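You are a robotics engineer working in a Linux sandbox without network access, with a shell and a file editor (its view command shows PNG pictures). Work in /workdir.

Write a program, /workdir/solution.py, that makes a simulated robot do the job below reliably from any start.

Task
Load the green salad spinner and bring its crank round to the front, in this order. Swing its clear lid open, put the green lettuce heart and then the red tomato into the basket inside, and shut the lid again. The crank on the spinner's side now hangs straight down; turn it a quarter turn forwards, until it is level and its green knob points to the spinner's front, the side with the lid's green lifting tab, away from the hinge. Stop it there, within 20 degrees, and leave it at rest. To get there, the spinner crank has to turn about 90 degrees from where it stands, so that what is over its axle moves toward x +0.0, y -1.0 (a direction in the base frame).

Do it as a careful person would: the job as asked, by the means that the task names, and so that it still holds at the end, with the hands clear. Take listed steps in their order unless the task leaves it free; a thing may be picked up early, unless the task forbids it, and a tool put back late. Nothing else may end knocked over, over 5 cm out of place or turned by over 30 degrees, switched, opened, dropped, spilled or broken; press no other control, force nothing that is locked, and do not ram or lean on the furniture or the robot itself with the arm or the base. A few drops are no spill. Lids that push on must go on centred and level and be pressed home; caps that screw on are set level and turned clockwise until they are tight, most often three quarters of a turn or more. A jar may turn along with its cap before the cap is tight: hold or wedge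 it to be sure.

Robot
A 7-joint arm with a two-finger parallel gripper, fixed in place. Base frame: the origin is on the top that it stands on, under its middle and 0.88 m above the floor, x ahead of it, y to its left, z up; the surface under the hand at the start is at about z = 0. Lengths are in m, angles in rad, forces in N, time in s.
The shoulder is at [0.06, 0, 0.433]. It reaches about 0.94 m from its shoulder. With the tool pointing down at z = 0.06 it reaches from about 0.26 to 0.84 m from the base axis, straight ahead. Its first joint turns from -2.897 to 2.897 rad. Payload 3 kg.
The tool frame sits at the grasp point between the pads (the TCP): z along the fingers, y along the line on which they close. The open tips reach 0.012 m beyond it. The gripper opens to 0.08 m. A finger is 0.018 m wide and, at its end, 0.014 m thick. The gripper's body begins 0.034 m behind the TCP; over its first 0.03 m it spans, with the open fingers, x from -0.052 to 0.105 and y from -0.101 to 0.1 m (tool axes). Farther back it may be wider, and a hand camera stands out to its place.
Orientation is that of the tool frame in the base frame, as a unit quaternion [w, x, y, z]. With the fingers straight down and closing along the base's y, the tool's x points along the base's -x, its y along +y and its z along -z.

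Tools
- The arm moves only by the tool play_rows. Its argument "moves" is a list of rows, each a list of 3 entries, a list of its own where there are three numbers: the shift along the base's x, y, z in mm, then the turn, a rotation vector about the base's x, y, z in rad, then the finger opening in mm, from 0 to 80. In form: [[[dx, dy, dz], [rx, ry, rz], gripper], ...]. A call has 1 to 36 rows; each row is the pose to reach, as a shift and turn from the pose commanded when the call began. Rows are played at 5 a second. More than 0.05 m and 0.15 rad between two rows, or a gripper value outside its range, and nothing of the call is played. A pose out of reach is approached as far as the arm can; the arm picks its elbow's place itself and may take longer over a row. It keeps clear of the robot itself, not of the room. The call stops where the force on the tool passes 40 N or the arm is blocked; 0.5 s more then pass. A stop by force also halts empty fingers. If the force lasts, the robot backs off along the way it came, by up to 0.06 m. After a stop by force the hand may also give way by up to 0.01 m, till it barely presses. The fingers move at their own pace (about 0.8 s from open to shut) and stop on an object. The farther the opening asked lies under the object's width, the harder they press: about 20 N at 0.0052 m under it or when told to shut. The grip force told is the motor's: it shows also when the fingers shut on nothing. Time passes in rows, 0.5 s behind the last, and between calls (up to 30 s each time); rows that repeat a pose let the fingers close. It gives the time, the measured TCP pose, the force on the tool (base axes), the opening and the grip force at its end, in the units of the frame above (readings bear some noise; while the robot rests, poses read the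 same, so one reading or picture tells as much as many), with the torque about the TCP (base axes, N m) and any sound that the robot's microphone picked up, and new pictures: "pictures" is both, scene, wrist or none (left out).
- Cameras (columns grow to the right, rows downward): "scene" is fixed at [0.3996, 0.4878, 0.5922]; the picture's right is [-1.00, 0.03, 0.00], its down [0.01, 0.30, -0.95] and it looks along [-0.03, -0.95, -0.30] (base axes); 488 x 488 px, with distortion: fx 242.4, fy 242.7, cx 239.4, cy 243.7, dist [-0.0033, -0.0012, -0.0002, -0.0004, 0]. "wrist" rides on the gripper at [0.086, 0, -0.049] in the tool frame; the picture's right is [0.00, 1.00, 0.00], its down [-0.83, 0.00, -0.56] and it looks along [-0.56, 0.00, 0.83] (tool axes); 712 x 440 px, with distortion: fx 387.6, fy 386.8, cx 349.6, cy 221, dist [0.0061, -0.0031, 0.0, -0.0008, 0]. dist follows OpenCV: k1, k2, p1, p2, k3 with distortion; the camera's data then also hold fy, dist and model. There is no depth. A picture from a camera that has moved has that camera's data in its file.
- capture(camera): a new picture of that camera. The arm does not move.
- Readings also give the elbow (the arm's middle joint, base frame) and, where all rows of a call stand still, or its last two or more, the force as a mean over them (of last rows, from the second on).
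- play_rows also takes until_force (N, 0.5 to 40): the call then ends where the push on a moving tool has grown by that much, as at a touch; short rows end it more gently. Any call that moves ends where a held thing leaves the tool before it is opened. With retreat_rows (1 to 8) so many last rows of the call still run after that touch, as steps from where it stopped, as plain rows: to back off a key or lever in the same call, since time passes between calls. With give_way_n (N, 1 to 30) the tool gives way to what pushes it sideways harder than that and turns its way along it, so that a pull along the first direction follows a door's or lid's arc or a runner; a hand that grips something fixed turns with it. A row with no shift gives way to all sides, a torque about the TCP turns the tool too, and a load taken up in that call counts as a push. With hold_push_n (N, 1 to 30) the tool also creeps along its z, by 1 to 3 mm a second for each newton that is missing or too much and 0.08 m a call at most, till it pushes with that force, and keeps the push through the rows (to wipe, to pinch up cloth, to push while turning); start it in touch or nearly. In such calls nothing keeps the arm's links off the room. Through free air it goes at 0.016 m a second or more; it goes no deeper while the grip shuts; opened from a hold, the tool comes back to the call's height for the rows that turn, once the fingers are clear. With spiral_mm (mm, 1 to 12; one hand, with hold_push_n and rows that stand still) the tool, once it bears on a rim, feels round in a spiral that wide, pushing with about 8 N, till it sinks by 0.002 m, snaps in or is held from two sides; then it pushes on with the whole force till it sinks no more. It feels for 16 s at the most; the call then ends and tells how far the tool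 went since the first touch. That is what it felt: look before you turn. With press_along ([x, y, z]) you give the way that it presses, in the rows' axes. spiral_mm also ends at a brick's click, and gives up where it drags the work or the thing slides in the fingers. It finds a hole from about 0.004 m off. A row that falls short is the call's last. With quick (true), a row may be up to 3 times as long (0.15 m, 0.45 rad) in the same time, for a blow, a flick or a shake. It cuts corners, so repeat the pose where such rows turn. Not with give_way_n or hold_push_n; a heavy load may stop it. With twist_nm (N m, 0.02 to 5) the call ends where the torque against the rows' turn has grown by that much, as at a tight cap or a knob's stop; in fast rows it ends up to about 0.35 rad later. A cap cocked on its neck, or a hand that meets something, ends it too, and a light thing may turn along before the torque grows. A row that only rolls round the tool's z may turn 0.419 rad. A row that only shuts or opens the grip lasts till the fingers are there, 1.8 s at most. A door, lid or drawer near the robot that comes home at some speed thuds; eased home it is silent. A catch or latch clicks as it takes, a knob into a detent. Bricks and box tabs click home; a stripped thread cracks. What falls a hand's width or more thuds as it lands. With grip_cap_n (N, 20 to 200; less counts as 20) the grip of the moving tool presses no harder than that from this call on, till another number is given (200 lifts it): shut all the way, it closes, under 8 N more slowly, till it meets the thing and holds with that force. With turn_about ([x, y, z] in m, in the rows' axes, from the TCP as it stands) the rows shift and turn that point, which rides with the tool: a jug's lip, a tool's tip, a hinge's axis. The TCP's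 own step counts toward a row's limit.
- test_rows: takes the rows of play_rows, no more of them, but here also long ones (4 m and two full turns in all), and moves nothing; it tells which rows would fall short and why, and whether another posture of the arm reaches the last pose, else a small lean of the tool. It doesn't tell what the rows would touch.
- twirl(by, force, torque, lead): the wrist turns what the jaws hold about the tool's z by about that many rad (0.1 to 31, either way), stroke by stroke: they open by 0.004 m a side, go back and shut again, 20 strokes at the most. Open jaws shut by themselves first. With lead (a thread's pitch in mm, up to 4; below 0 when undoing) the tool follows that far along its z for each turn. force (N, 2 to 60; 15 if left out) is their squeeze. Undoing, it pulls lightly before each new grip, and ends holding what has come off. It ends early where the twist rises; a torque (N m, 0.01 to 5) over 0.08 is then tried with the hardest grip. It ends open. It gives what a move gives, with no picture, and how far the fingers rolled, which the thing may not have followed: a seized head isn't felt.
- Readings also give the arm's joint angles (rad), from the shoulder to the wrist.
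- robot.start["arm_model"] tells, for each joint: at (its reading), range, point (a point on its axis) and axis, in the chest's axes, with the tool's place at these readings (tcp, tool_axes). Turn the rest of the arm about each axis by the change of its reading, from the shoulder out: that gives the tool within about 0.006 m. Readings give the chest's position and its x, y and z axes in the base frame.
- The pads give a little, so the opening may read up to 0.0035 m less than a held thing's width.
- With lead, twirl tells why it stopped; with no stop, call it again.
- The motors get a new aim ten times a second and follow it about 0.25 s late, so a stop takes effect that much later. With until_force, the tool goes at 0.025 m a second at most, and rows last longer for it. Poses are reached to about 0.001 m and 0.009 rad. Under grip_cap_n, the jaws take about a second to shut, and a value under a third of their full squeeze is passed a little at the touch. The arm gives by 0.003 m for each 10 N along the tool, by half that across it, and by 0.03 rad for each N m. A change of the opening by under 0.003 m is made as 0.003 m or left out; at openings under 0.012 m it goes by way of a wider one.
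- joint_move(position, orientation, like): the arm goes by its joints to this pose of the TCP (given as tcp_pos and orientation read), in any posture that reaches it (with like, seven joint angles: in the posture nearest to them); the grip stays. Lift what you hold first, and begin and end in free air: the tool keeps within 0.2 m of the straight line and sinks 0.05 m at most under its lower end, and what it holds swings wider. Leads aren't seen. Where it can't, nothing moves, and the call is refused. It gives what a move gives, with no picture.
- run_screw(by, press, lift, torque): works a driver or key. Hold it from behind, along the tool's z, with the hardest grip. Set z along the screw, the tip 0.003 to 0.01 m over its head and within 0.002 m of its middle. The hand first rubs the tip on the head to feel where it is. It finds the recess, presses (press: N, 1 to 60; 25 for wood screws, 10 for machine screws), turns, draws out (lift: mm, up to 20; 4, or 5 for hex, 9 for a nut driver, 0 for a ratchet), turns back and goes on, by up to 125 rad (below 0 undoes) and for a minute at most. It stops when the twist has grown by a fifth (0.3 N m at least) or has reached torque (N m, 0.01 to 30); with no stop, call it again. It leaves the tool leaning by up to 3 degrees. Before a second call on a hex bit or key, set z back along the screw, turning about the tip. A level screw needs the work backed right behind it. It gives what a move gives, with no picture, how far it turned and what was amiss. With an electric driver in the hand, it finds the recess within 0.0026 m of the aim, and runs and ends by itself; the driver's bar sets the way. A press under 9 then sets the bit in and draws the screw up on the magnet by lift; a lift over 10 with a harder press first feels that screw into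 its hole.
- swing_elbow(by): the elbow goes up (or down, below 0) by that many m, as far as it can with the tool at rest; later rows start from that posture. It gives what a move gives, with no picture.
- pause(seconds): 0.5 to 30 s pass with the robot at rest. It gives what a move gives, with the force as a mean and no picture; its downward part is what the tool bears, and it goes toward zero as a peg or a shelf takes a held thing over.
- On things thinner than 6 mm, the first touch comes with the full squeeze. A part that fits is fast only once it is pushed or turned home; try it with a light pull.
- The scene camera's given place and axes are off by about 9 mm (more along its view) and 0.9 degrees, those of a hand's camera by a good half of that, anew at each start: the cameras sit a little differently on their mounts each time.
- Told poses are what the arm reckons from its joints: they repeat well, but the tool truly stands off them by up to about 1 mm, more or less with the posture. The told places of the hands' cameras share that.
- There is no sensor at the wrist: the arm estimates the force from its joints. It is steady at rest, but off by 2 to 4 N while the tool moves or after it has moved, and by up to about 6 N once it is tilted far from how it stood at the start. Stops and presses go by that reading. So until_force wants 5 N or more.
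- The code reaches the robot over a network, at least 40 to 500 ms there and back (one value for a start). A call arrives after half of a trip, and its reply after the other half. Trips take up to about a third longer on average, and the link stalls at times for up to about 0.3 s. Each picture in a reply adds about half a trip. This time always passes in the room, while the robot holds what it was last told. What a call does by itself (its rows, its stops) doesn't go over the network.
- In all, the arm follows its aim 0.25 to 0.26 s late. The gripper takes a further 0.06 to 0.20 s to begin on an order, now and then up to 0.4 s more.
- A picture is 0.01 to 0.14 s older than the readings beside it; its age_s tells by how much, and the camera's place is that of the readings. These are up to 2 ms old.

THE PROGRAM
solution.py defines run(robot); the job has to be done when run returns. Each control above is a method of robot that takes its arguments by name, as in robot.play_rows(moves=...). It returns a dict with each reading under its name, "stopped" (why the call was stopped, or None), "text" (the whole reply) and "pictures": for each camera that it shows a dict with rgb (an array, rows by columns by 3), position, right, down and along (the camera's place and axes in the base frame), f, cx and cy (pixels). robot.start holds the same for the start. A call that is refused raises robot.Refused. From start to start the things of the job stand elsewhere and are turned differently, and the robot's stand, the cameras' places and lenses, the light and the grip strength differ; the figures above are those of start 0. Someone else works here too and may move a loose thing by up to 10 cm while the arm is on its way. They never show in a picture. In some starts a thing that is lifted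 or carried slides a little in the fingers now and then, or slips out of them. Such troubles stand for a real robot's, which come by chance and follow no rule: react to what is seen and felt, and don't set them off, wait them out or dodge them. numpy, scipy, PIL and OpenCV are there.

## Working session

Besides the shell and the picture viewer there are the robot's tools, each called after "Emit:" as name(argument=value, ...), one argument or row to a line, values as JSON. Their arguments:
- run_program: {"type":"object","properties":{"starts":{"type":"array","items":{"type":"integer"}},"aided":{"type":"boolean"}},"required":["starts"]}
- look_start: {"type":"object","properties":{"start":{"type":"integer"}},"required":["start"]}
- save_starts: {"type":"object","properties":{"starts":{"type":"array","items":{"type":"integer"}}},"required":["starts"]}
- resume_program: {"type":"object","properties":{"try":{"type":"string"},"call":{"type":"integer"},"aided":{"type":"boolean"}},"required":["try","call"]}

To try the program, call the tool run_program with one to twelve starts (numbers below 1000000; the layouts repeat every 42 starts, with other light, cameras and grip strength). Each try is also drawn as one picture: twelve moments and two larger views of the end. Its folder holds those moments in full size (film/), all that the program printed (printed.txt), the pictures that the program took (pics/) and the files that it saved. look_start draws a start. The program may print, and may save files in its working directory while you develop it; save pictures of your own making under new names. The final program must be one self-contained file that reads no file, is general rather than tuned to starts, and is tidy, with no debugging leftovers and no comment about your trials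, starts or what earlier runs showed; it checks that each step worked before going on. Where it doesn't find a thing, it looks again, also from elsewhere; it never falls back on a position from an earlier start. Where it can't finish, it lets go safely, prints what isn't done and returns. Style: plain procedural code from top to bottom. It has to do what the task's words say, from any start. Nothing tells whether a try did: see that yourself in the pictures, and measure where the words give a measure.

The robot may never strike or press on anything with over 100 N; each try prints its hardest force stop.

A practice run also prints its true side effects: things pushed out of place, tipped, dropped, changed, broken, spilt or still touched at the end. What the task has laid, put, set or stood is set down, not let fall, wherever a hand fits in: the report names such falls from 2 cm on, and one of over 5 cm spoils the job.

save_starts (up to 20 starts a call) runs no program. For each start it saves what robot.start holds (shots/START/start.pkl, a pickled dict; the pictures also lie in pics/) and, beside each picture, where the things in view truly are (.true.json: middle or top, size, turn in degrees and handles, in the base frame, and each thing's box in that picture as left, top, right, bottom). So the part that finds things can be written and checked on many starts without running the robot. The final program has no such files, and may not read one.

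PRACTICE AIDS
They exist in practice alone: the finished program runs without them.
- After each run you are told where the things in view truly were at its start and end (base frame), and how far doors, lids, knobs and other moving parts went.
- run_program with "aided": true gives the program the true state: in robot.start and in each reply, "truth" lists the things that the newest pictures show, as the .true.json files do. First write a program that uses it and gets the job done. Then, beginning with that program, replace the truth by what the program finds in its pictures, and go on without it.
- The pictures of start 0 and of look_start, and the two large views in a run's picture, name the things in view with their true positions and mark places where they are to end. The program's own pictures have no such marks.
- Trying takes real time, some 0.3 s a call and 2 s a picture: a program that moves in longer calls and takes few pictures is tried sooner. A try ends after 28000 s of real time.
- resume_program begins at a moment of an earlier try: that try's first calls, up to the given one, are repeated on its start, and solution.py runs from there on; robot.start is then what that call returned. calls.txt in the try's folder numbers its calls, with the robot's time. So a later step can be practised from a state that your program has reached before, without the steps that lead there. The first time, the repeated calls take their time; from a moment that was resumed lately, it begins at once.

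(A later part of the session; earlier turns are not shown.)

Emit:
run_program(
  starts=[4217,4239,4210,4219,4222,4236,4227,4201,4209,4220,4205,4230],
)

```text
start 4217: the program ran to its end; ended at 454 s after 178 calls; force stops 0; side effects: none; picture: runs/034_start4217/film.png
truly, at the start (base frame, m): spinner lid middle [0.477, 0.28, 0.168], turned to -0.0 degrees (shut 0.0, open 100.0); lettuce heart middle [0.18, 0.183, 0.024], turned -85.0 degrees; spinner basket inside top [0.48, 0.28, 0.049], turned 180.0 degrees; tomato middle [0.008, 0.529, 0.024], turned -49.0 degrees; spinner crank middle [0.48, 0.081, 0.042], turned to 90.0 degrees (shut 0.0, open 360.0); vanilla bottle middle [0.516, -0.113, 0.735], turned -95.0 degrees; sprinkles jar middle [0.516, -0.197, 0.73], turned -90.0 degrees; pumpkin can middle [0.535, -0.007, 0.735], turned -85.0 degrees; nutmeg jar middle [0.517, -0.282, 0.73], turned -87.0 degrees; cloves jar middle [0.518, -0.367, 0.73], turned -95.0 degrees
truly, at the end (base frame, m): spinner lid middle [0.476, 0.28, 0.168], turned to -0.0 degrees (shut 0.0, open 100.0); lettuce heart middle [0.517, 0.242, 0.065], turned 42.0 degrees; spinner basket inside top [0.479, 0.28, 0.049], turned 99.0 degrees; tomato middle [0.446, 0.313, 0.073], turned -177.0 degrees; spinner crank middle [0.444, 0.08, 0.073], turned to 178.0 degrees (shut 0.0, open 360.0); spinner basket middle [0.479, 0.28, 0.085], turned to 890.2 degrees (shut 0.0, open 360.0); salad spinner middle [0.488, 0.254, 0.085], turned -91.0 degrees; side plate middle [0.23, 0.0, 0.011], turned -90.0 degrees; hand coffee mill middle [0.52, -0.12, 0.095], turned -90.0 degrees; coffee mill drawer middle [0.491, -0.12, 0.035], slid to 0.0 (shut 0.0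, open 0.085); orange half middle [0.238, 0.265, 0.024], turned -90.0 degrees; bean cup middle [0.25, -0.16, 0.03], turned -90.0 degrees; chopping board middle [0.218, 0.3, 0.004], turned -90.0 degrees; coffee mill crank middle [0.562, -0.219, 0.104], turned to 0.7 degrees (shut 0.0, open 360.0); orange half middle [0.198, 0.345, 0.024], turned -90.0 degrees; orange half middle [0.238, 0.425, 0.024], turned -90.0 degrees
truly, parts that move: spinner lid turns from 0 (shut) to 100 (open) degrees: -0 at the start, -0 to 97.3 on the way, -0 at the end; spinner crank turns from 0 (shut) to 360 (open) degrees: 90 at the start, 89 to 178 on the way, 178 at the end; coffee mill drawer slides from 0 (shut) to 85 (open) mm: 0 at the start, 0 to 0 on the way, 0 at the end; coffee mill crank turns from 0 (shut) to 360 (open) degrees: 0.7 at the start, 0.7 to 0.7 on the way, 0.7 at the end; spinner basket turns from 0 (shut) to 360 (open) degrees: 450 at the start, 445.1 to 890.2 on the way, 890.2 at the end; citrus press lever turns from -75 (shut) to 6 (open) degrees: -74.9 at the start, -74.9 to -74.9 on the way, -74.9 at the end
Done: lettuce heart and tomato in, lid shut, crank 89 degrees from hanging.

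start 4239: the program ran to its end; ended at 490 s after 184 calls; force stops 0; side effects: none; picture: runs/034_start4239/film.png
truly, at the start (base frame, m): spinner lid middle [0.5, -0.175, 0.168], turned to -0.0 degrees (shut 0.0, open 100.0); lettuce heart middle [0.221, -0.033, 0.024], turned -130.0 degrees; spinner basket inside top [0.502, -0.177, 0.049], turned 135.0 degrees; tomato middle [0.263, 0.252, 0.024], turned 152.0 degrees; spinner crank middle [0.361, -0.318, 0.042], turned to 90.0 degrees (shut 0.0, open 360.0); vanilla bottle middle [0.249, -0.48, 0.735], turned -140.0 degrees; pumpkin can middle [0.338, -0.418, 0.735], turned -130.0 degrees; nutmeg jar middle [0.131, -0.6, 0.73], turned -132.0 degrees; pumpkin can middle [0.419, -0.335, 0.735], turned -131.0 degrees; cloves jar middle [0.072, -0.661, 0.73], turned -140.0 degrees; cocoa can middle [0.506, -0.251, 0.74], turned -134.0 degrees
truly, at the end (base frame, m): spinner lid middle [0.503, -0.174, 0.168], turned to -0.0 degrees (shut 0.0, open 100.0); lettuce heart middle [0.495, -0.222, 0.065], turned 0.0 degrees; spinner basket inside top [0.505, -0.175, 0.049], turned 47.0 degrees; tomato middle [0.506, -0.129, 0.073], turned 179.0 degrees; spinner crank middle [0.341, -0.293, 0.074], turned to 179.6 degrees (shut 0.0, open 360.0); spinner basket middle [0.505, -0.175, 0.085], turned to 898.0 degrees (shut 0.0, open 360.0); hand coffee mill middle [0.248, -0.488, 0.095], turned -135.0 degrees; coffee mill drawer middle [0.227, -0.467, 0.035], slid to 0.0 (shut 0.0, open 0.085); salad spinner middle [0.494, -0.201, 0.085], turned -135.0 degrees; side plate middle [0.127, -0.198, 0.011], turned -135.0 degrees; orange half middle [0.32, -0.016, 0.024], turned -135.0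 degrees; coffee mill crank middle [0.207, -0.587, 0.104], turned to 0.7 degrees (shut 0.0, open 360.0); chopping board middle [0.331, 0.023, 0.004], turned -135.0 degrees; orange half middle [0.349, 0.069, 0.024], turned -135.0 degrees
truly, parts that move: spinner lid turns from 0 (shut) to 100 (open) degrees: -0 at the start, -0 to 97 on the way, -0 at the end; spinner crank turns from 0 (shut) to 360 (open) degrees: 90 at the start, 89.8 to 179.6 on the way, 179.6 at the end; coffee mill crank turns from 0 (shut) to 360 (open) degrees: 0.7 at the start, 0.7 to 0.7 on the way, 0.7 at the end; coffee mill drawer slides from 0 (shut) to 85 (open) mm: 0 at the start, 0 to 0 on the way, 0 at the end; spinner basket turns from 0 (shut) to 360 (open) degrees: 450 at the start, 449.2 to 898.1 on the way, 898 at the end; citrus press lever turns from -75 (shut) to 6 (open) degrees: -74.9 at the start, -74.9 to -74.9 on the way, -74.9 at the end; baking bench second drawer slides from 0 (shut) to 360 (open) mm: 0 at the start, 0 to 0 on the way, 0 at the end
Done: lettuce heart and tomato in, lid shut, crank 92 degrees from hanging.

start 4210: the program ran to its end; ended at 415 s after 181 calls; force stops 0; side effects: none; picture: runs/034_start4210/film.png
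truly, at the start (base frame, m): spinner lid middle [0.477, -0.12, 0.168], turned to -0.0 degrees (shut 0.0, open 100.0); lettuce heart middle [0.18, -0.217, 0.024], turned -85.0 degrees; spinner basket inside top [0.48, -0.12, 0.049], turned 180.0 degrees; tomato middle [0.074, -0.227, 0.024], turned -52.0 degrees; spinner crank middle [0.48, -0.319, 0.042], turned to 90.0 degrees (shut 0.0, open 360.0); pumpkin can middle [0.533, -0.29, 0.735], turned -86.0 degrees
truly, at the end (base frame, m): spinner lid middle [0.474, -0.119, 0.168], turned to -0.0 degrees (shut 0.0, open 100.0); lettuce heart middle [0.435, -0.15, 0.065], turned -68.0 degrees; tomato middle [0.521, -0.131, 0.073], turned -21.0 degrees; spinner crank middle [0.451, -0.319, 0.072], turned to 175.8 degrees (shut 0.0, open 360.0); spinner basket middle [0.477, -0.118, 0.085], turned to 878.8 degrees (shut 0.0, open 360.0); salad spinner middle [0.487, -0.144, 0.085], turned -88.0 degrees; hand coffee mill middle [0.52, -0.52, 0.095], turned -90.0 degrees; coffee mill drawer middle [0.491, -0.52, 0.035], slid to 0.0 (shut 0.0, open 0.085); side plate middle [0.23, -0.4, 0.011], turned -90.0 degrees; orange half middle [0.238, -0.135, 0.024], turned -90.0 degrees; bean cup middle [0.25, -0.56, 0.03], turned -90.0 degrees; coffee mill crank middle [0.562, -0.619, 0.104], turned to 0.7 degrees (shut 0.0, open 360.0); chopping board middle [0.218, -0.1, 0.004], turned -90.0 degrees; orange half middle [0.198, -0.055, 0.024], turned -90.0 degrees
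truly, parts that move: spinner lid turns from 0 (shut) to 100 (open) degrees: -0 at the start, -0 to 97.2 on the way, -0 at the end; spinner crank turns from 0 (shut) to 360 (open) degrees: 90 at the start, 90 to 175.8 on the way, 175.8 at the end; spinner basket turns from 0 (shut) to 360 (open) degrees: 450 at the start, 450 to 878.8 on the way, 878.8 at the end; citrus press lever turns from -75 (shut) to 6 (open) degrees: -74.9 at the start, -74.9 to -74.9 on the way, -74.9 at the end; coffee mill drawer slides from 0 (shut) to 85 (open) mm: 0 at the start, 0 to 0 on the way, 0 at the end; coffee mill crank turns from 0 (shut) to 360 (open) degrees: 0.7 at the start, 0.7 to 0.7 on the way, 0.7 at the end
Done: lettuce heart and tomato in, lid shut, crank 87 degrees from hanging.

start 4219: the program ran to its end; ended at 428 s after 182 calls; force stops 0; side effects: none; picture: runs/034_start4219/film.png
truly, at the start (base frame, m): spinner lid middle [0.477, -0.12, 0.168], turned to -0.0 degrees (shut 0.0, open 100.0); lettuce heart middle [0.18, -0.217, 0.024], turned -85.0 degrees; spinner basket inside top [0.48, -0.12, 0.049], turned 180.0 degrees; tomato middle [-0.005, -0.182, 0.024], turned -132.0 degrees; spinner crank middle [0.48, -0.319, 0.042], turned to 90.0 degrees (shut 0.0, open 360.0); citrus press lever middle [0.508, 0.16, 0.367], turned to -74.9 degrees (shut -75.0, open 6.0); waffle mix box middle [0.52, 0.08, 0.78], turned -91.0 degrees; corn starch box middle [0.521, 0.233, 0.75], turned -93.0 degrees; baking powder can middle [0.529, -0.061, 0.725], turned -93.0 degrees; baking soda box middle [0.519, 0.366, 0.735], turned -87.0 degrees; cocoa can middle [0.535, -0.17, 0.74], turned -89.0 degrees
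truly, at the end (base frame, m): spinner lid middle [0.477, -0.123, 0.168], turned to -0.0 degrees (shut 0.0, open 100.0); lettuce heart middle [0.432, -0.139, 0.065], turned -97.0 degrees; tomato middle [0.515, -0.146, 0.073], turned -122.0 degrees; spinner crank middle [0.443, -0.322, 0.074], turned to 178.8 degrees (shut 0.0, open 360.0); spinner basket middle [0.479, -0.124, 0.085], turned to 894.2 degrees (shut 0.0, open 360.0); salad spinner middle [0.489, -0.15, 0.085], turned -91.0 degrees; side plate middle [0.23, -0.4, 0.011], turned -90.0 degrees; hand coffee mill middle [0.52, -0.52, 0.095], turned -90.0 degrees; coffee mill drawer middle [0.491, -0.52, 0.035], slid to 0.0 (shut 0.0, open 0.085); orange half middle [0.238, -0.135, 0.024], turned -90.0 degrees; chopping board middle [0.218, -0.1, 0.004], turned -90.0 degrees; orange half middle [0.198, -0.055, 0.024], turned -90.0 degrees; orange half middle [0.238, 0.025, 0.024], turned -90.0 degrees
truly, parts that move: spinner lid turns from 0 (shut) to 100 (open) degrees: -0 at the start, -0 to 96.8 on the way, -0 at the end; spinner crank turns from 0 (shut) to 360 (open) degrees: 90 at the start, 89.6 to 178.8 on the way, 178.8 at the end; citrus press lever turns from -75 (shut) to 6 (open) degrees: -74.9 at the start, -74.9 to -74.9 on the way, -74.9 at the end; spinner basket turns from 0 (shut) to 360 (open) degrees: 450 at the start, 447.9 to 894.2 on the way, 894.2 at the end; coffee mill drawer slides from 0 (shut) to 85 (open) mm: 0 at the start, 0 to 0 on the way, 0 at the end
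Done: lettuce heart and tomato in, lid shut, crank 90 degrees from hanging.

start 4222: the program ran to its end; ended at 410 s after 178 calls; force stops 0; side effects: none; picture: runs/034_start4222/film.png
truly, at the start (base frame, m): spinner lid middle [0.477, -0.12, 0.168], turned to -0.0 degrees (shut 0.0, open 100.0); lettuce heart middle [0.18, -0.217, 0.024], turned -85.0 degrees; tomato middle [0.006, -0.217, 0.024], turned -177.0 degrees; spinner crank middle [0.48, -0.319, 0.042], turned to 90.0 degrees (shut 0.0, open 360.0); pumpkin can middle [0.533, -0.29, 0.735], turned -86.0 degrees; pumpkin can middle [0.535, -0.407, 0.735], turned -85.0 degrees
truly, at the end (base frame, m): spinner lid middle [0.475, -0.118, 0.168], turned to -0.0 degrees (shut 0.0, open 100.0); lettuce heart middle [0.43, -0.135, 0.065], turned -102.0 degrees; spinner basket inside top [0.478, -0.118, 0.049], turned 88.0 degrees; tomato middle [0.506, -0.144, 0.073], turned -138.0 degrees; spinner crank middle [0.449, -0.318, 0.075], turned to 180.5 degrees (shut 0.0, open 360.0); spinner basket middle [0.478, -0.118, 0.085], turned to 902.6 degrees (shut 0.0, open 360.0); salad spinner middle [0.488, -0.144, 0.085], turned -89.0 degrees; side plate middle [0.23, -0.4, 0.011], turned -90.0 degrees; hand coffee mill middle [0.52, -0.52, 0.095], turned -90.0 degrees; coffee mill drawer middle [0.491, -0.52, 0.035], slid to 0.0 (shut 0.0, open 0.085); orange half middle [0.238, -0.135, 0.024], turned -90.0 degrees; bean cup middle [0.25, -0.56, 0.03], turned -90.0 degrees; coffee mill crank middle [0.562, -0.619, 0.104], turned to 0.7 degrees (shut 0.0, open 360.0); chopping board middle [0.218, -0.1, 0.004], turned -90.0 degrees; orange half middle [0.198, -0.055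, 0.024], turned -90.0 degrees; orange half middle [0.238, 0.025, 0.024], turned -90.0 degrees
truly, parts that move: spinner lid turns from 0 (shut) to 100 (open) degrees: -0 at the start, -0 to 97 on the way, -0 at the end; spinner crank turns from 0 (shut) to 360 (open) degrees: 90 at the start, 89.9 to 180.5 on the way, 180.5 at the end; spinner basket turns from 0 (shut) to 360 (open) degrees: 450 at the start, 449.3 to 902.6 on the way, 902.6 at the end; citrus press lever turns from -75 (shut) to 6 (open) degrees: -74.9 at the start, -74.9 to -74.9 on the way, -74.9 at the end; coffee mill drawer slides from 0 (shut) to 85 (open) mm: 0 at the start, 0 to 0 on the way, 0 at the end; coffee mill crank turns from 0 (shut) to 360 (open) degrees: 0.7 at the start, 0.7 to 0.7 on the way, 0.7 at the end
Done: lettuce heart and tomato in, lid shut, crank 91 degrees from hanging.

start 4236: the program ran to its end; ended at 448 s after 178 calls; force stops 0; side effects: none; picture: runs/034_start4236/film.png
truly, at the start (base frame, m): spinner lid middle [0.477, -0.12, 0.168], turned to -0.0 degrees (shut 0.0, open 100.0); lettuce heart middle [0.18, -0.217, 0.024], turned -85.0 degrees; tomato middle [0.087, -0.209, 0.024], turned -159.0 degrees; spinner crank middle [0.48, -0.319, 0.042], turned to 90.0 degrees (shut 0.0, open 360.0); vanilla bottle middle [0.516, -0.513, 0.735], turned -95.0 degrees; pumpkin can middle [0.535, -0.407, 0.735], turned -85.0 degrees; pumpkin can middle [0.533, -0.29, 0.735], turned -86.0 degrees; cocoa can middle [0.535, -0.17, 0.74], turned -89.0 degrees
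truly, at the end (base frame, m): spinner lid middle [0.476, -0.12, 0.168], turned to -0.0 degrees (shut 0.0, open 100.0); lettuce heart middle [0.431, -0.118, 0.065], turned -105.0 degrees; spinner basket inside top [0.479, -0.12, 0.049], turned 102.0 degrees; tomato middle [0.517, -0.139, 0.073], turned -176.0 degrees; spinner crank middle [0.449, -0.32, 0.073], turned to 177.9 degrees (shut 0.0, open 360.0); spinner basket middle [0.479, -0.12, 0.085], turned to 889.3 degrees (shut 0.0, open 360.0); salad spinner middle [0.489, -0.146, 0.085], turned -89.0 degrees; side plate middle [0.23, -0.4, 0.011], turned -90.0 degrees; hand coffee mill middle [0.52, -0.52, 0.095], turned -90.0 degrees; coffee mill drawer middle [0.491, -0.52, 0.035], slid to 0.0 (shut 0.0, open 0.085); orange half middle [0.238, -0.135, 0.024], turned -90.0 degrees; bean cup middle [0.25, -0.56, 0.03], turned -90.0 degrees; chopping board middle [0.218, -0.1, 0.004], turned -90.0 degrees; orange half middle [0.198, -0.055, 0.024], turned -90.0 degrees; orange half middle [0.238, 0.025, 0.024], turned -90.0 degrees
truly, parts that move: spinner lid turns from 0 (shut) to 100 (open) degrees: -0 at the start, -0 to 97.3 on the way, -0 at the end; spinner crank turns from 0 (shut) to 360 (open) degrees: 90 at the start, 89.9 to 177.9 on the way, 177.9 at the end; spinner basket turns from 0 (shut) to 360 (open) degrees: 450 at the start, 449.3 to 889.3 on the way, 889.3 at the end; citrus press lever turns from -75 (shut) to 6 (open) degrees: -74.9 at the start, -74.9 to -74.9 on the way, -74.9 at the end; coffee mill drawer slides from 0 (shut) to 85 (open) mm: 0 at the start, 0 to 0 on the way, 0 at the end; coffee mill crank turns from 0 (shut) to 360 (open) degrees: 0.7 at the start, 0.7 to 0.7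 on the way, 0.7 at the end
Done: lettuce heart and tomato in, lid shut, crank 90 degrees from hanging.

start 4227: the program ran to its end; ended at 413 s after 181 calls; force stops 0; side effects: none; picture: runs/034_start4227/film.png
truly, at the start (base frame, m): spinner lid middle [0.535, -0.14, 0.168], turned to -0.0 degrees (shut 0.0, open 100.0); lettuce heart middle [0.256, 0.002, 0.024], turned -130.0 degrees; spinner basket inside top [0.537, -0.141, 0.049], turned 135.0 degrees; tomato middle [0.184, 0.166, 0.024], turned -40.0 degrees; spinner crank middle [0.396, -0.282, 0.042], turned to 90.0 degrees (shut 0.0, open 360.0); vanilla bottle middle [0.285, -0.444, 0.735], turned -140.0 degrees; pumpkin can middle [0.373, -0.383, 0.735], turned -130.0 degrees; pumpkin can middle [0.455, -0.3, 0.735], turned -131.0 degrees; nutmeg jar middle [0.167, -0.565, 0.73], turned -132.0 degrees; cocoa can middle [0.541, -0.216, 0.74], turned -134.0 degrees; cloves jar middle [0.107, -0.625, 0.73], turned -140.0 degrees
truly, at the end (base frame, m): spinner lid middle [0.538, -0.14, 0.168], turned to -0.0 degrees (shut 0.0, open 100.0); lettuce heart middle [0.531, -0.196, 0.065], turned 10.0 degrees; tomato middle [0.563, -0.089, 0.073], turned -29.0 degrees; spinner crank middle [0.377, -0.262, 0.073], turned to 178.2 degrees (shut 0.0, open 360.0); spinner basket middle [0.54, -0.142, 0.085], turned to 890.8 degrees (shut 0.0, open 360.0); salad spinner middle [0.529, -0.167, 0.085], turned -134.0 degrees; side plate middle [0.163, -0.163, 0.011], turned -135.0 degrees; hand coffee mill middle [0.283, -0.453, 0.095], turned -135.0 degrees; coffee mill drawer middle [0.262, -0.432, 0.035], slid to 0.0 (shut 0.0, open 0.085); orange half middle [0.356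, 0.019, 0.024], turned -135.0 degrees; chopping board middle [0.366, 0.058, 0.004], turned -135.0 degrees; orange half middle [0.384, 0.104, 0.024], turned -135.0 degrees; coffee mill crank middle [0.243, -0.552, 0.104], turned to 0.7 degrees (shut 0.0, open 360.0); orange half middle [0.469, 0.132, 0.024], turned -135.0 degrees
truly, parts that move: spinner lid turns from 0 (shut) to 100 (open) degrees: -0 at the start, -0 to 97 on the way, -0 at the end; spinner crank turns from 0 (shut) to 360 (open) degrees: 90 at the start, 89.4 to 178.2 on the way, 178.2 at the end; spinner basket turns from 0 (shut) to 360 (open) degrees: 450 at the start, 447.2 to 891.1 on the way, 890.8 at the end; coffee mill drawer slides from 0 (shut) to 85 (open) mm: 0 at the start, 0 to 0 on the way, 0 at the end; citrus press lever turns from -75 (shut) to 6 (open) degrees: -74.9 at the start, -74.9 to -74.9 on the way, -74.9 at the end; coffee mill crank turns from 0 (shut) to 360 (open) degrees: 0.7 at the start, 0.7 to 0.7 on the way, 0.7 at the end
Done: lettuce heart and tomato in, lid shut, crank 89 degrees from hanging.

start 4201: the program ran to its end; ended at 448 s after 170 calls; force stops 0; side effects: none; picture: runs/034_start4201/film.png
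truly, at the start (base frame, m): spinner lid middle [0.23, -0.477, 0.168], turned to -0.0 degrees (shut 0.0, open 100.0); lettuce heart middle [0.133, -0.18, 0.024], turned -175.0 degrees; tomato middle [0.49, -0.001, 0.024], turned 164.0 degrees; spinner crank middle [0.03, -0.48, 0.042], turned to 90.0 degrees (shut 0.0, open 360.0); pumpkin can middle [0.059, -0.533, 0.735], turned -176.0 degrees; cocoa can middle [0.18, -0.535, 0.74], turned -179.0 degrees; pumpkin can middle [-0.057, -0.535, 0.735], turned -175.0 degrees; baking powder can middle [0.289, -0.529, 0.725], turned 177.0 degrees; vanilla bottle middle [-0.163, -0.516, 0.735], turned 175.0 degrees; sprinkles jar middle [-0.247, -0.516, 0.73], turned -180.0 degrees; waffle mix box middle [0.43, -0.52, 0.78], turned 179.0 degrees
truly, at the end (base frame, m): spinner lid middle [0.229, -0.478, 0.168], turned to -0.0 degrees (shut 0.0, open 100.0); lettuce heart middle [0.18, -0.494, 0.065], turned -65.0 degrees; tomato middle [0.259, -0.445, 0.073], turned -42.0 degrees; spinner crank middle [0.029, -0.449, 0.074], turned to 179.6 degrees (shut 0.0, open 360.0); spinner basket middle [0.229, -0.481, 0.085], turned to 898.1 degrees (shut 0.0, open 360.0); salad spinner middle [0.203, -0.491, 0.085], turned -180.0 degrees; hand coffee mill middle [-0.17, -0.52, 0.095], turned 180.0 degrees; coffee mill drawer middle [-0.17, -0.491, 0.035], slid to 0.0 (shut 0.0, open 0.085); side plate middle [-0.05, -0.23, 0.011], turned 180.0 degrees; orange half middle [0.215, -0.238, 0.024], turned 180.0 degrees; bean cup middle [-0.21, -0.25, 0.03], turned 180.0 degrees; chopping board middle [0.25, -0.218, 0.004], turned 180.0 degrees; orange half middle [0.295, -0.198, 0.024], turned 180.0 degrees; orange half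 middle [0.375, -0.238, 0.024], turned 180.0 degrees
truly, parts that move: spinner lid turns from 0 (shut) to 100 (open) degrees: -0 at the start, -0 to 97 on the way, -0 at the end; spinner crank turns from 0 (shut) to 360 (open) degrees: 90 at the start, 89.4 to 179.6 on the way, 179.6 at the end; citrus press lever turns from -75 (shut) to 6 (open) degrees: -74.9 at the start, -74.9 to -74.9 on the way, -74.9 at the end; spinner basket turns from 0 (shut) to 360 (open) degrees: 450 at the start, 447.2 to 898.1 on the way, 898.1 at the end; baking bench third drawer slides from 0 (shut) to 360 (open) mm: 0 at the start, 0 to 0 on the way, 0 at the end; baking bench second drawer slides from 0 (shut) to 360 (open) mm: 0 at the start, 0 to 0 on the way, 0 at the end; waffle iron dial turns from 0 (shut) to 60 (open) degrees: 0 at the start, 0 to 0 on the way, 0 at the end; coffee mill drawer slides from 0 (shut) to 85 (open) mm: 0 at the start, 0 to 0 on the way, 0 at the end
Done: lettuce heart and tomato in, lid shut, crank 90 degrees from hanging.

start 4209: the program ran to its end; ended at 404 s after 169 calls; force stops 0; side effects: none; picture: runs/034_start4209/film.png
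truly, at the start (base frame, m): spinner lid middle [0.33, -0.477, 0.168], turned to -0.0 degrees (shut 0.0, open 100.0); lettuce heart middle [0.233, -0.18, 0.024], turned -175.0 degrees; spinner basket inside top [0.33, -0.48, 0.049], turned 90.0 degrees; tomato middle [0.468, -0.015, 0.024], turned 62.0 degrees; spinner crank middle [0.131, -0.48, 0.042], turned to 90.0 degrees (shut 0.0, open 360.0); vanilla bottle middle [-0.063, -0.516, 0.735], turned 175.0 degrees; pumpkin can middle [0.043, -0.535, 0.735], turned -175.0 degrees; nutmeg jar middle [-0.232, -0.517, 0.73], turned -177.0 degrees; pumpkin can middle [0.16, -0.533, 0.735], turned -176.0 degrees; cocoa can middle [0.28, -0.535, 0.74], turned -179.0 degrees
truly, at the end (base frame, m): spinner lid middle [0.329, -0.476, 0.168], turned to -0.0 degrees (shut 0.0, open 100.0); lettuce heart middle [0.279, -0.507, 0.065], turned -52.0 degrees; spinner basket inside top [0.329, -0.479, 0.049], turned 17.0 degrees; tomato middle [0.346, -0.441, 0.073], turned -133.0 degrees; spinner crank middle [0.13, -0.443, 0.072], turned to 176.4 degrees (shut 0.0, open 360.0); spinner basket middle [0.329, -0.479, 0.085], turned to 882.2 degrees (shut 0.0, open 360.0); salad spinner middle [0.302, -0.489, 0.085], turned 179.0 degrees; side plate middle [0.05, -0.23, 0.011], turned 180.0 degrees; hand coffee mill middle [-0.07, -0.52, 0.095], turned -180.0 degrees; coffee mill drawer middle [-0.07, -0.491, 0.035], slid to 0.0 (shut 0.0, open 0.085); orange half middle [0.315, -0.238, 0.024], turned -180.0 degrees; coffee mill crank middle [-0.169, -0.562, 0.104], turned to 0.7 degrees (shut 0.0, open 360.0); chopping board middle [0.35, -0.218, 0.004], turned -180.0 degrees; orange half middle [0.395, -0.198, 0.024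], turned -180.0 degrees; orange half middle [0.475, -0.238, 0.024], turned -180.0 degrees
truly, parts that move: spinner lid turns from 0 (shut) to 100 (open) degrees: -0 at the start, -0 to 97.1 on the way, -0 at the end; spinner crank turns from 0 (shut) to 360 (open) degrees: 90 at the start, 89.8 to 176.4 on the way, 176.4 at the end; coffee mill drawer slides from 0 (shut) to 85 (open) mm: 0 at the start, 0 to 0 on the way, 0 at the end; spinner basket turns from 0 (shut) to 360 (open) degrees: 450 at the start, 449.2 to 882.2 on the way, 882.2 at the end; citrus press lever turns from -75 (shut) to 6 (open) degrees: -74.9 at the start, -74.9 to -74.9 on the way, -74.9 at the end; baking bench third drawer slides from 0 (shut) to 360 (open) mm: 0 at the start, 0 to 0 on the way, 0 at the end; baking bench second drawer slides from 0 (shut) to 360 (open) mm: 0 at the start, 0 to 0 on the way, 0 at the end; coffee mill crank turns from 0 (shut) to 360 (open) degrees: 0.7 at the start, 0.7 to 0.7 on the way, 0.7 at the end
Done: lettuce heart and tomato in, lid shut, crank 88 degrees from hanging.

start 4220: the program ran to its end; ended at 462 s after 175 calls; force stops 0; side effects: none; picture: runs/034_start4220/film.png
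truly, at the start (base frame, m): spinner lid middle [0.23, -0.477, 0.168], turned to -0.0 degrees (shut 0.0, open 100.0); lettuce heart middle [0.133, -0.18, 0.024], turned -175.0 degrees; spinner basket inside top [0.23, -0.48, 0.049], turned 90.0 degrees; tomato middle [0.245, -0.01, 0.024], turned -97.0 degrees; spinner crank middle [0.03, -0.48, 0.042], turned to 90.0 degrees (shut 0.0, open 360.0); pumpkin can middle [0.059, -0.533, 0.735], turned -176.0 degrees; cocoa can middle [0.18, -0.535, 0.74], turned -179.0 degrees; vanilla bottle middle [-0.163, -0.516, 0.735], turned 175.0 degrees; baking powder can middle [0.289, -0.529, 0.725], turned 177.0 degrees; sprinkles jar middle [-0.247, -0.516, 0.73], turned -180.0 degrees; nutmeg jar middle [-0.332, -0.517, 0.73], turned -177.0 degrees
truly, at the end (base frame, m): spinner lid middle [0.231, -0.475, 0.168], turned to -0.0 degrees (shut 0.0, open 100.0); lettuce heart middle [0.181, -0.5, 0.065], turned -70.0 degrees; spinner basket inside top [0.231, -0.478, 0.049], turned 9.0 degrees; tomato middle [0.274, -0.443, 0.073], turned -70.0 degrees; spinner crank middle [0.032, -0.443, 0.073], turned to 178.1 degrees (shut 0.0, open 360.0); spinner basket middle [0.231, -0.478, 0.085], turned to 890.4 degrees (shut 0.0, open 360.0); salad spinner middle [0.205, -0.488, 0.085], turned 179.0 degrees; side plate middle [-0.05, -0.23, 0.011], turned 180.0 degrees; coffee mill drawer middle [-0.17, -0.491, 0.035], slid to 0.0 (shut 0.0, open 0.085); hand coffee mill middle [-0.17, -0.52, 0.095], turned 180.0 degrees; orange half middle [0.215, -0.238, 0.024], turned 180.0 degrees; chopping board middle [0.25, -0.218, 0.004], turned 180.0 degrees; bean cup middle [-0.21, -0.25, 0.03], turned 180.0 degrees; coffee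 mill crank middle [-0.269, -0.562, 0.104], turned to 0.7 degrees (shut 0.0, open 360.0); orange half middle [0.295, -0.198, 0.024], turned 180.0 degrees; orange half middle [0.375, -0.238, 0.024], turned 180.0 degrees
truly, parts that move: spinner lid turns from 0 (shut) to 100 (open) degrees: -0 at the start, -0 to 96.8 on the way, -0 at the end; spinner crank turns from 0 (shut) to 360 (open) degrees: 90 at the start, 89.5 to 178.9 on the way, 178.1 at the end; citrus press lever turns from -75 (shut) to 6 (open) degrees: -74.9 at the start, -74.9 to -74.9 on the way, -74.9 at the end; spinner basket turns from 0 (shut) to 360 (open) degrees: 450 at the start, 447.6 to 894.6 on the way, 890.4 at the end; coffee mill drawer slides from 0 (shut) to 85 (open) mm: 0 at the start, 0 to 0 on the way, 0 at the end; kitchen scale tare button slides from 0 (shut) to 2 (open) mm: -0 at the start, -0 to -0 on the way, -0 at the end; coffee mill crank turns from 0 (shut) to 360 (open) degrees: 0.7 at the start, 0.7 to 0.7 on the way, 0.7 at the end; baking bench third drawer slides from 0 (shut) to 360 (open) mm: 0 at the start, 0 to 0 on the way, 0 at the end
Done: lettuce heart and tomato in, lid shut, crank 89 degrees from hanging.

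start 4205: the program ran to its end; ended at 371 s after 174 calls; force stops 0; side effects: none; picture: runs/034_start4205/film.png
truly, at the start (base frame, m): spinner lid middle [0.28, -0.477, 0.168], turned to -0.0 degrees (shut 0.0, open 100.0); lettuce heart middle [0.183, -0.18, 0.024], turned -175.0 degrees; spinner basket inside top [0.28, -0.48, 0.049], turned 90.0 degrees; tomato middle [0.531, 0.093, 0.024], turned -87.0 degrees; spinner crank middle [0.08, -0.48, 0.042], turned to 90.0 degrees (shut 0.0, open 360.0); cocoa can middle [0.23, -0.535, 0.74], turned -179.0 degrees; pumpkin can middle [0.109, -0.534, 0.735], turned -176.0 degrees; baking powder can middle [0.339, -0.529, 0.725], turned 177.0 degrees; pumpkin can middle [-0.007, -0.535, 0.735], turned -175.0 degrees; vanilla bottle middle [-0.113, -0.516, 0.735], turned 175.0 degrees; waffle mix box middle [0.48, -0.52, 0.78], turned 179.0 degrees; sprinkles jar middle [-0.197, -0.516, 0.73], turned -180.0 degrees
truly, at the end (base frame, m): spinner lid middle [0.273, -0.479, 0.168], turned to -0.0 degrees (shut 0.0, open 100.0); lettuce heart middle [0.221, -0.498, 0.065], turned -72.0 degrees; spinner basket inside top [0.273, -0.481, 0.049], turned 11.0 degrees; tomato middle [0.292, -0.447, 0.073], turned 76.0 degrees; spinner crank middle [0.074, -0.448, 0.073], turned to 177.8 degrees (shut 0.0, open 360.0); spinner basket middle [0.273, -0.481, 0.085], turned to 889.2 degrees (shut 0.0, open 360.0); salad spinner middle [0.247, -0.491, 0.085], turned 180.0 degrees; hand coffee mill middle [-0.12, -0.52, 0.095], turned 180.0 degrees; coffee mill drawer middle [-0.12, -0.491, 0.035], slid to 0.0 (shut 0.0, open 0.085); side plate middle [0.0, -0.23, 0.011], turned 180.0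 degrees; orange half middle [0.265, -0.238, 0.024], turned 180.0 degrees; bean cup middle [-0.16, -0.25, 0.03], turned 180.0 degrees; chopping board middle [0.3, -0.218, 0.004], turned 180.0 degrees; orange half middle [0.345, -0.198, 0.024], turned 180.0 degrees
truly, parts that move: spinner lid turns from 0 (shut) to 100 (open) degrees: -0 at the start, -0 to 97 on the way, -0 at the end; spinner crank turns from 0 (shut) to 360 (open) degrees: 90 at the start, 89.6 to 177.8 on the way, 177.8 at the end; citrus press lever turns from -75 (shut) to 6 (open) degrees: -74.9 at the start, -74.9 to -74.9 on the way, -74.9 at the end; spinner basket turns from 0 (shut) to 360 (open) degrees: 450 at the start, 448 to 889.2 on the way, 889.2 at the end; coffee mill drawer slides from 0 (shut) to 85 (open) mm: 0 at the start, 0 to 0 on the way, 0 at the end; baking bench third drawer slides from 0 (shut) to 360 (open) mm: 0 at the start, 0 to 0 on the way, 0 at the end; baking bench second drawer slides from 0 (shut) to 360 (open) mm: 0 at the start, 0 to 0 on the way, 0 at the end; coffee mill crank turns from 0 (shut) to 360 (open) degrees: 0.7 at the start, 0.7 to 0.7 on the way, 0.7 at the end
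Done: lettuce heart and tomato in, lid shut, crank 90 degrees from hanging.

start 4230: the program ran to its end; ended at 407 s after 175 calls; force stops 0; side effects: none; picture: runs/034_start4230/film.png
truly, at the start (base frame, m): spinner lid middle [0.23, -0.477, 0.168], turned to -0.0 degrees (shut 0.0, open 100.0); lettuce heart middle [0.133, -0.18, 0.024], turned -175.0 degrees; tomato middle [0.45, -0.067, 0.024], turned 132.0 degrees; spinner crank middle [0.03, -0.48, 0.042], turned to 90.0 degrees (shut 0.0, open 360.0); baking powder can middle [0.289, -0.529, 0.725], turned 177.0 degrees; pumpkin can middle [0.059, -0.533, 0.735], turned -176.0 degrees; waffle mix box middle [0.43, -0.52, 0.78], turned 179.0 degrees; pumpkin can middle [-0.057, -0.535, 0.735], turned -175.0 degrees; vanilla bottle middle [-0.163, -0.516, 0.735], turned 175.0 degrees; citrus press lever middle [0.51, -0.508, 0.367], turned to -74.9 degrees (shut -75.0, open 6.0); corn starch box middle [0.583, -0.522, 0.75], turned 177.0 degrees
truly, at the end (base frame, m): spinner lid middle [0.227, -0.475, 0.168], turned to -0.0 degrees (shut 0.0, open 100.0); lettuce heart middle [0.178, -0.486, 0.065], turned -70.0 degrees; spinner basket inside top [0.227, -0.478, 0.049], turned 2.0 degrees; tomato middle [0.255, -0.447, 0.073], turned -149.0 degrees; spinner crank middle [0.028, -0.442, 0.074], turned to 179.3 degrees (shut 0.0, open 360.0); spinner basket middle [0.227, -0.478, 0.085], turned to 896.7 degrees (shut 0.0, open 360.0); salad spinner middle [0.201, -0.488, 0.085], turned 179.0 degrees; side plate middle [-0.05, -0.23, 0.011], turned 180.0 degrees; hand coffee mill middle [-0.17, -0.52, 0.095], turned 180.0 degrees; coffee mill drawer middle [-0.17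, -0.491, 0.035], slid to 0.0 (shut 0.0, open 0.085); orange half middle [0.215, -0.238, 0.024], turned 180.0 degrees; bean cup middle [-0.21, -0.25, 0.03], turned 180.0 degrees; chopping board middle [0.25, -0.218, 0.004], turned 180.0 degrees; coffee mill crank middle [-0.269, -0.562, 0.104], turned to 0.7 degrees (shut 0.0, open 360.0); orange half middle [0.295, -0.198, 0.024], turned 180.0 degrees; orange half middle [0.375, -0.238, 0.024], turned 180.0 degrees
truly, parts that move: spinner lid turns from 0 (shut) to 100 (open) degrees: -0 at the start, -0 to 97 on the way, -0 at the end; spinner crank turns from 0 (shut) to 360 (open) degrees: 90 at the start, 89.5 to 179.3 on the way, 179.3 at the end; citrus press lever turns from -75 (shut) to 6 (open) degrees: -74.9 at the start, -74.9 to -74.9 on the way, -74.9 at the end; spinner basket turns from 0 (shut) to 360 (open) degrees: 450 at the start, 447.5 to 896.7 on the way, 896.7 at the end; baking bench third drawer slides from 0 (shut) to 360 (open) mm: 0 at the start, 0 to 0 on the way, 0 at the end; baking bench second drawer slides from 0 (shut) to 360 (open) mm: 0 at the start, 0 to 0 on the way, 0 at the end; waffle iron dial turns from 0 (shut) to 60 (open) degrees: 0 at the start, 0 to 0 on the way, 0 at the end; coffee mill drawer slides from 0 (shut) to 85 (open) mm: 0 at the start, 0 to 0 on the way, 0 at the end
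Done: lettuce heart and tomato in, lid shut, crank 91 degrees from hanging.
```

```bash
cd /workdir; md5sum solution.py my/final_a.py; ls runs/034_start4210 runs/034_start4210/film; sed -n '20,24p' runs/034_start4210/calls.txt | cut -c1-220; echo; grep -ihE "left the tool|refus|thud|blocked" runs/034_start*/calls.txt | cut -c1-200 | head; echo ---; grep -ih "stop" runs/034_start*/calls.txt | sed -E 's/[0-9.]+/N/g' | cut -c1-160 | sort | uniq -c | sort -rn | head; cat runs/034_start*/printed.txt | sort | uniq -c; grep -n "#" solution.py | cut -c1-130 | grep -v -- "-----"
python3 - <<'E'
import cv2,glob,numpy as np
ims=[]
for d in sorted(glob.glob('/workdir/runs/034_start*')):
    im=cv2.imread(d+'/film.png')[600:,640:]; im=cv2.resize(im,(480,300),interpolation=cv2.INTER_AREA)
    cv2.putText(im,d[-4:],(5,22),0,0.8,(255,255,255),2); ims.append(im)
cv2.imwrite('/workdir/my/ends.png',np.vstack([np.hstack(ims[i:i+3]) for i in range(0,12,3)]))
E
```

```text
845702ca2b44a1679f233e4770a04596  solution.py
845702ca2b44a1679f233e4770a04596  my/final_a.py
runs/034_start4210:
calls.txt
film
film.png
pics
printed.txt
solution.py

runs/034_start4210/film:
00_0s.png
01_21s.png
02_44s.png
03_75s.png
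04_98s.png
05_127s.png
06_161s.png
07_191s.png
08_226s.png
09_287s.png
10_353s.png
11_415s.png
20 36.8 s play_rows
21 43.8 s play_rows
22 45.6 s play_rows
23 46.5 s play_rows
24 46.6 s capture

---
      1 Done: lettuce heart and tomato in, lid shut, crank 87 degrees from hanging.
      1 Done: lettuce heart and tomato in, lid shut, crank 88 degrees from hanging.
      3 Done: lettuce heart and tomato in, lid shut, crank 89 degrees from hanging.
      4 Done: lettuce heart and tomato in, lid shut, crank 90 degrees from hanging.
      2 Done: lettuce heart and tomato in, lid shut, crank 91 degrees from hanging.
      1 Done: lettuce heart and tomato in, lid shut, crank 92 degrees from hanging.
21:# The spinner's own measures, in its frame.
33:# Room that the arm keeps out of, as (lower corner, upper corner).
35:FITTINGS = [((-0.17, -0.035, 0), (-0.1, 0.035, 0.097)),    # gearbox
37:            ((-0.187, -0.007, 0.02), (-0.17, 0.007, 0.081)),   # axle
38:            ((-0.025, -0.135, 0.1), (0.025, -0.113, 0.17))]    # hinge
39:KITCHEN = [                                                # round the spinner as it is first found
40:    ((-2, -1, 0), (2, -0.2, 2)),                           # back wall
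41:    ((-2, -1, 0), (-0.86, 2, 2)),                          # side wall
42:    ((-2, -0.2, 0.645), (2, 0.025, 2)),                    # shelves
43:    ((-2, -0.2, 0), (-0.337, 0.025, 0.085)),               # appliances beside the crank
45:    ((0.19, -0.2, 0), (2, 0.125, 0.24)),                   # appliances on the other side
48:    ((0.245, 0.16, 0), (0.5, 0.33, 0.11)),                 # glassware
51:DISH = (np.array([-0.283, 0.25]), 0.087, 0.02)             # middle, radius, height
52:ROBOT_STAND = [((-0.195, -0.131, 0.067), (0.147, 0.216, 0.101)),   # plate
53:               ((-0.1, -0.1, 0), (0.12, 0.12, 0.1)),               # pedestal
54:               ((-0.1, -0.095, 0.1), (0.11, 0.095, 0.19))]         # foot
360:        if best and spread > 0.45:      # shorten the best way so far
764:        job["kitchen"] = job["place"] + 0.07 * front      # a margin while the place is rough
765:        if job["aim"][0][2] > 0.55:                       # draw back from the shelves
```

View /workdir/my/ends.png

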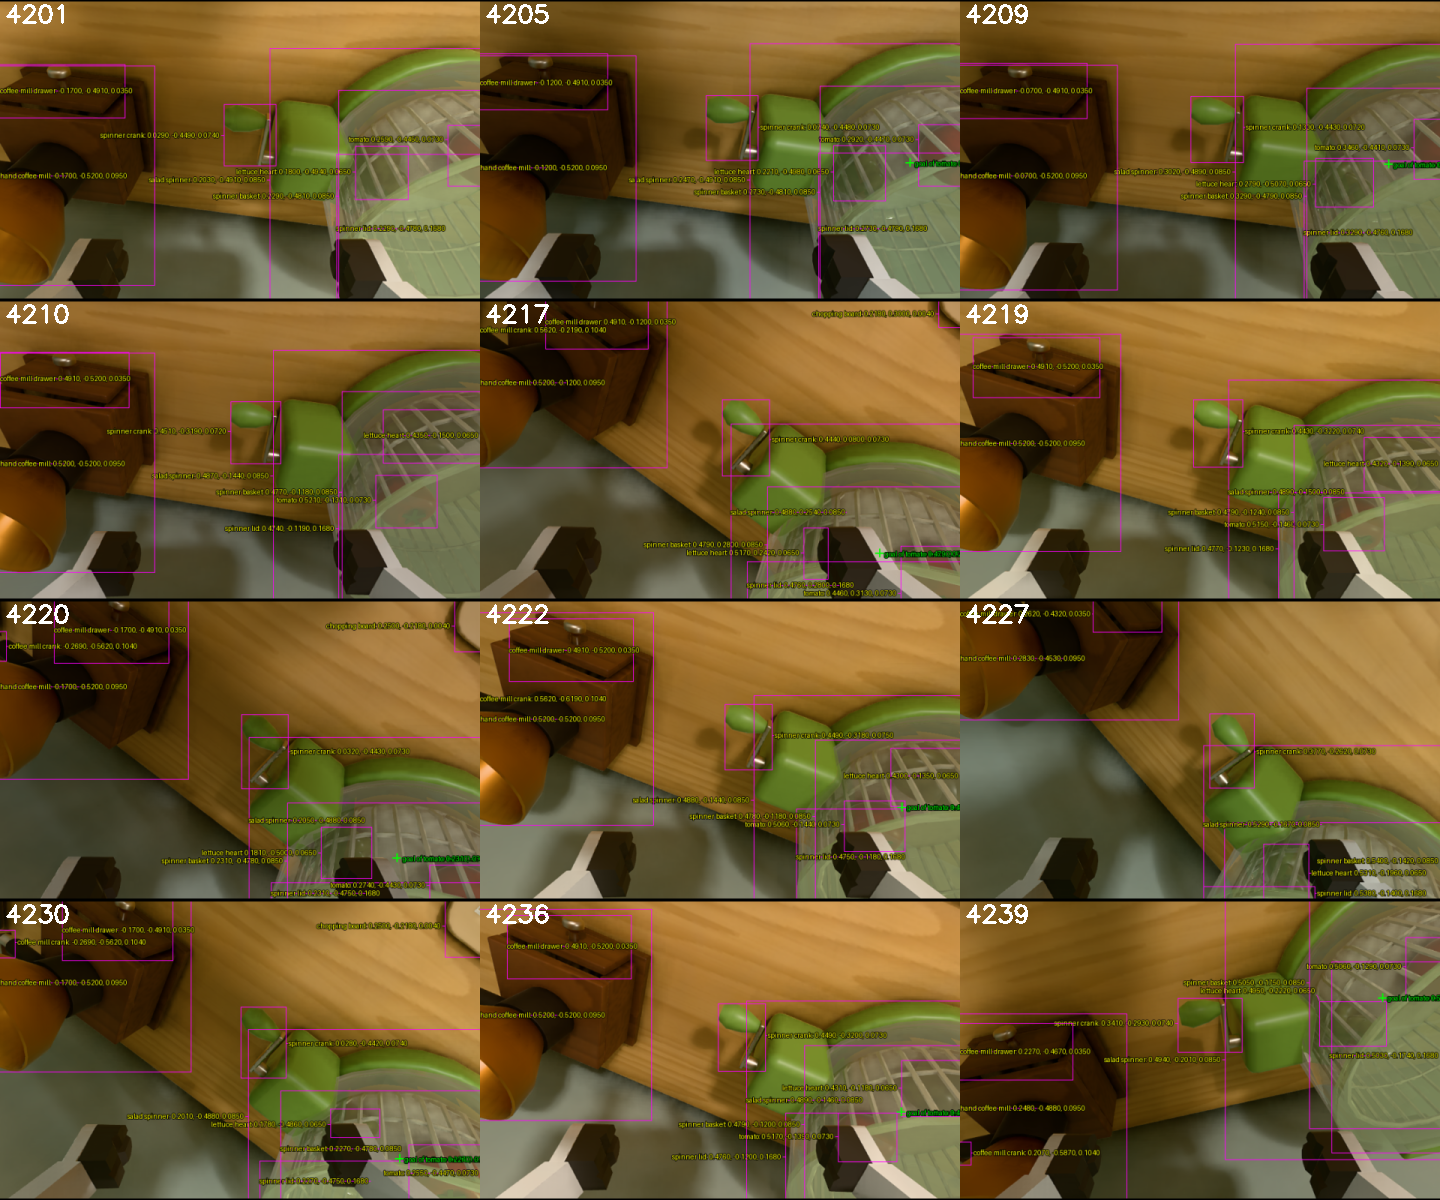

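View /workdir/runs/034_start4210/film.png

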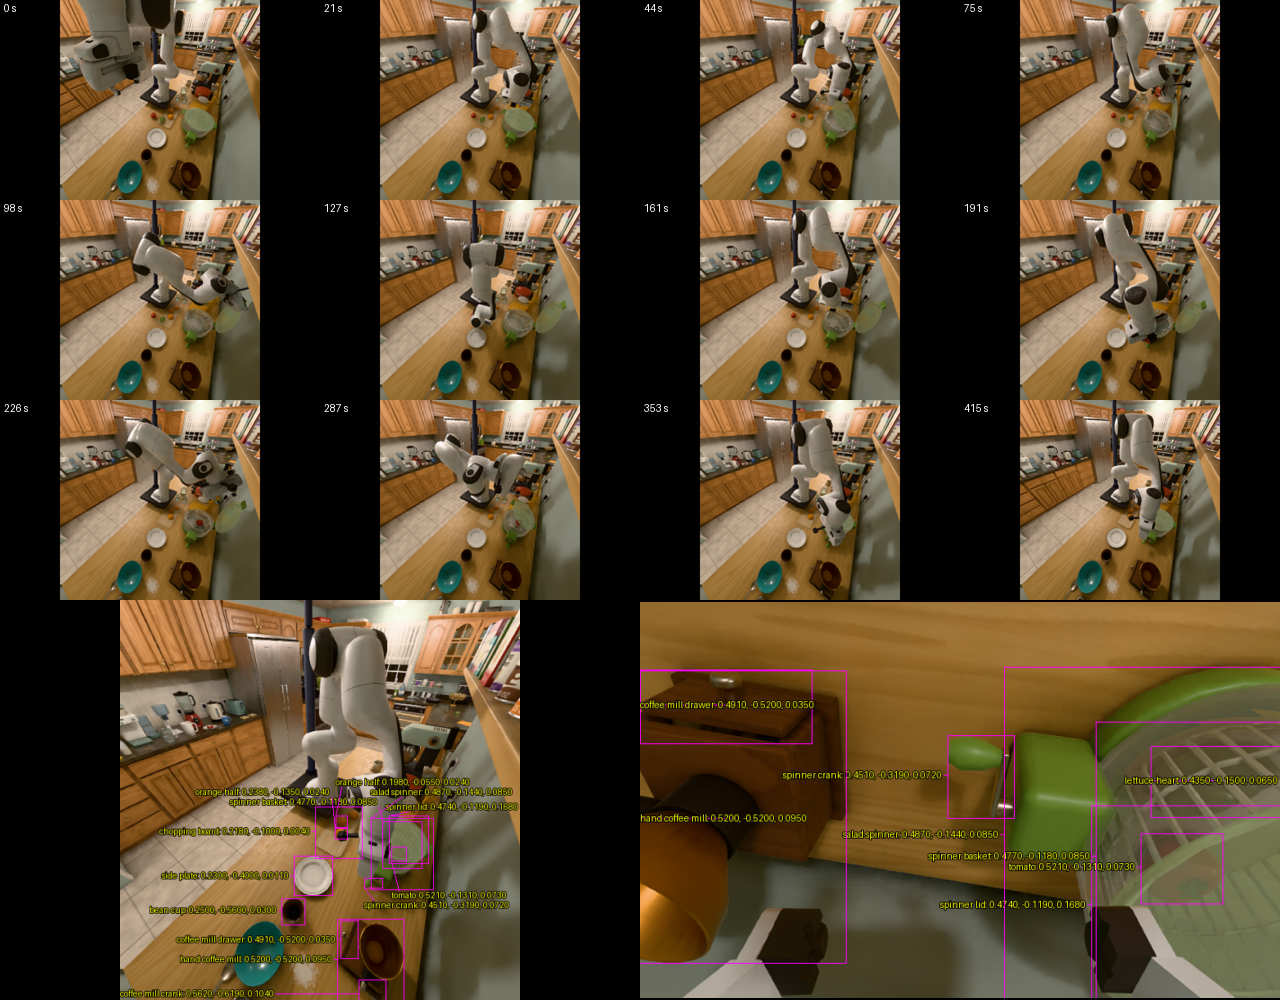

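```bash
cd /workdir; for d in runs/034_start*; do echo "$d scene pictures: $(ls $d/pics | grep -c 'scene.png') [$(ls $d/pics | grep 'scene.png' | tr '\n' ' ')] same file: $(cmp -s $d/solution.py solution.py && echo yes || echo no)"; done
```

```text
runs/034_start4201 scene pictures: 4 [000_scene.png 002_scene.png 059_scene.png 093_scene.png ] same file: yes
runs/034_start4205 scene pictures: 4 [000_scene.png 002_scene.png 060_scene.png 093_scene.png ] same file: yes
runs/034_start4209 scene pictures: 4 [000_scene.png 002_scene.png 061_scene.png 094_scene.png ] same file: yes
runs/034_start4210 scene pictures: 4 [000_scene.png 002_scene.png 061_scene.png 096_scene.png ] same file: yes
runs/034_start4217 scene pictures: 4 [000_scene.png 002_scene.png 071_scene.png 102_scene.png ] same file: yes
runs/034_start4219 scene pictures: 4 [000_scene.png 002_scene.png 060_scene.png 095_scene.png ] same file: yes
runs/034_start4220 scene pictures: 4 [000_scene.png 002_scene.png 059_scene.png 098_scene.png ] same file: yes
runs/034_start4222 scene pictures: 4 [000_scene.png 002_scene.png 061_scene.png 095_scene.png ] same file: yes
runs/034_start4227 scene pictures: 4 [000_scene.png 002_scene.png 063_scene.png 101_scene.png ] same file: yes
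runs/034_start4230 scene pictures: 4 [000_scene.png 002_scene.png 061_scene.png 094_scene.png ] same file: yes
runs/034_start4236 scene pictures: 4 [000_scene.png 002_scene.png 060_scene.png 095_scene.png ] same file: yes
runs/034_start4239 scene pictures: 4 [000_scene.png 002_scene.png 068_scene.png 099_scene.png ] same file: yes
```

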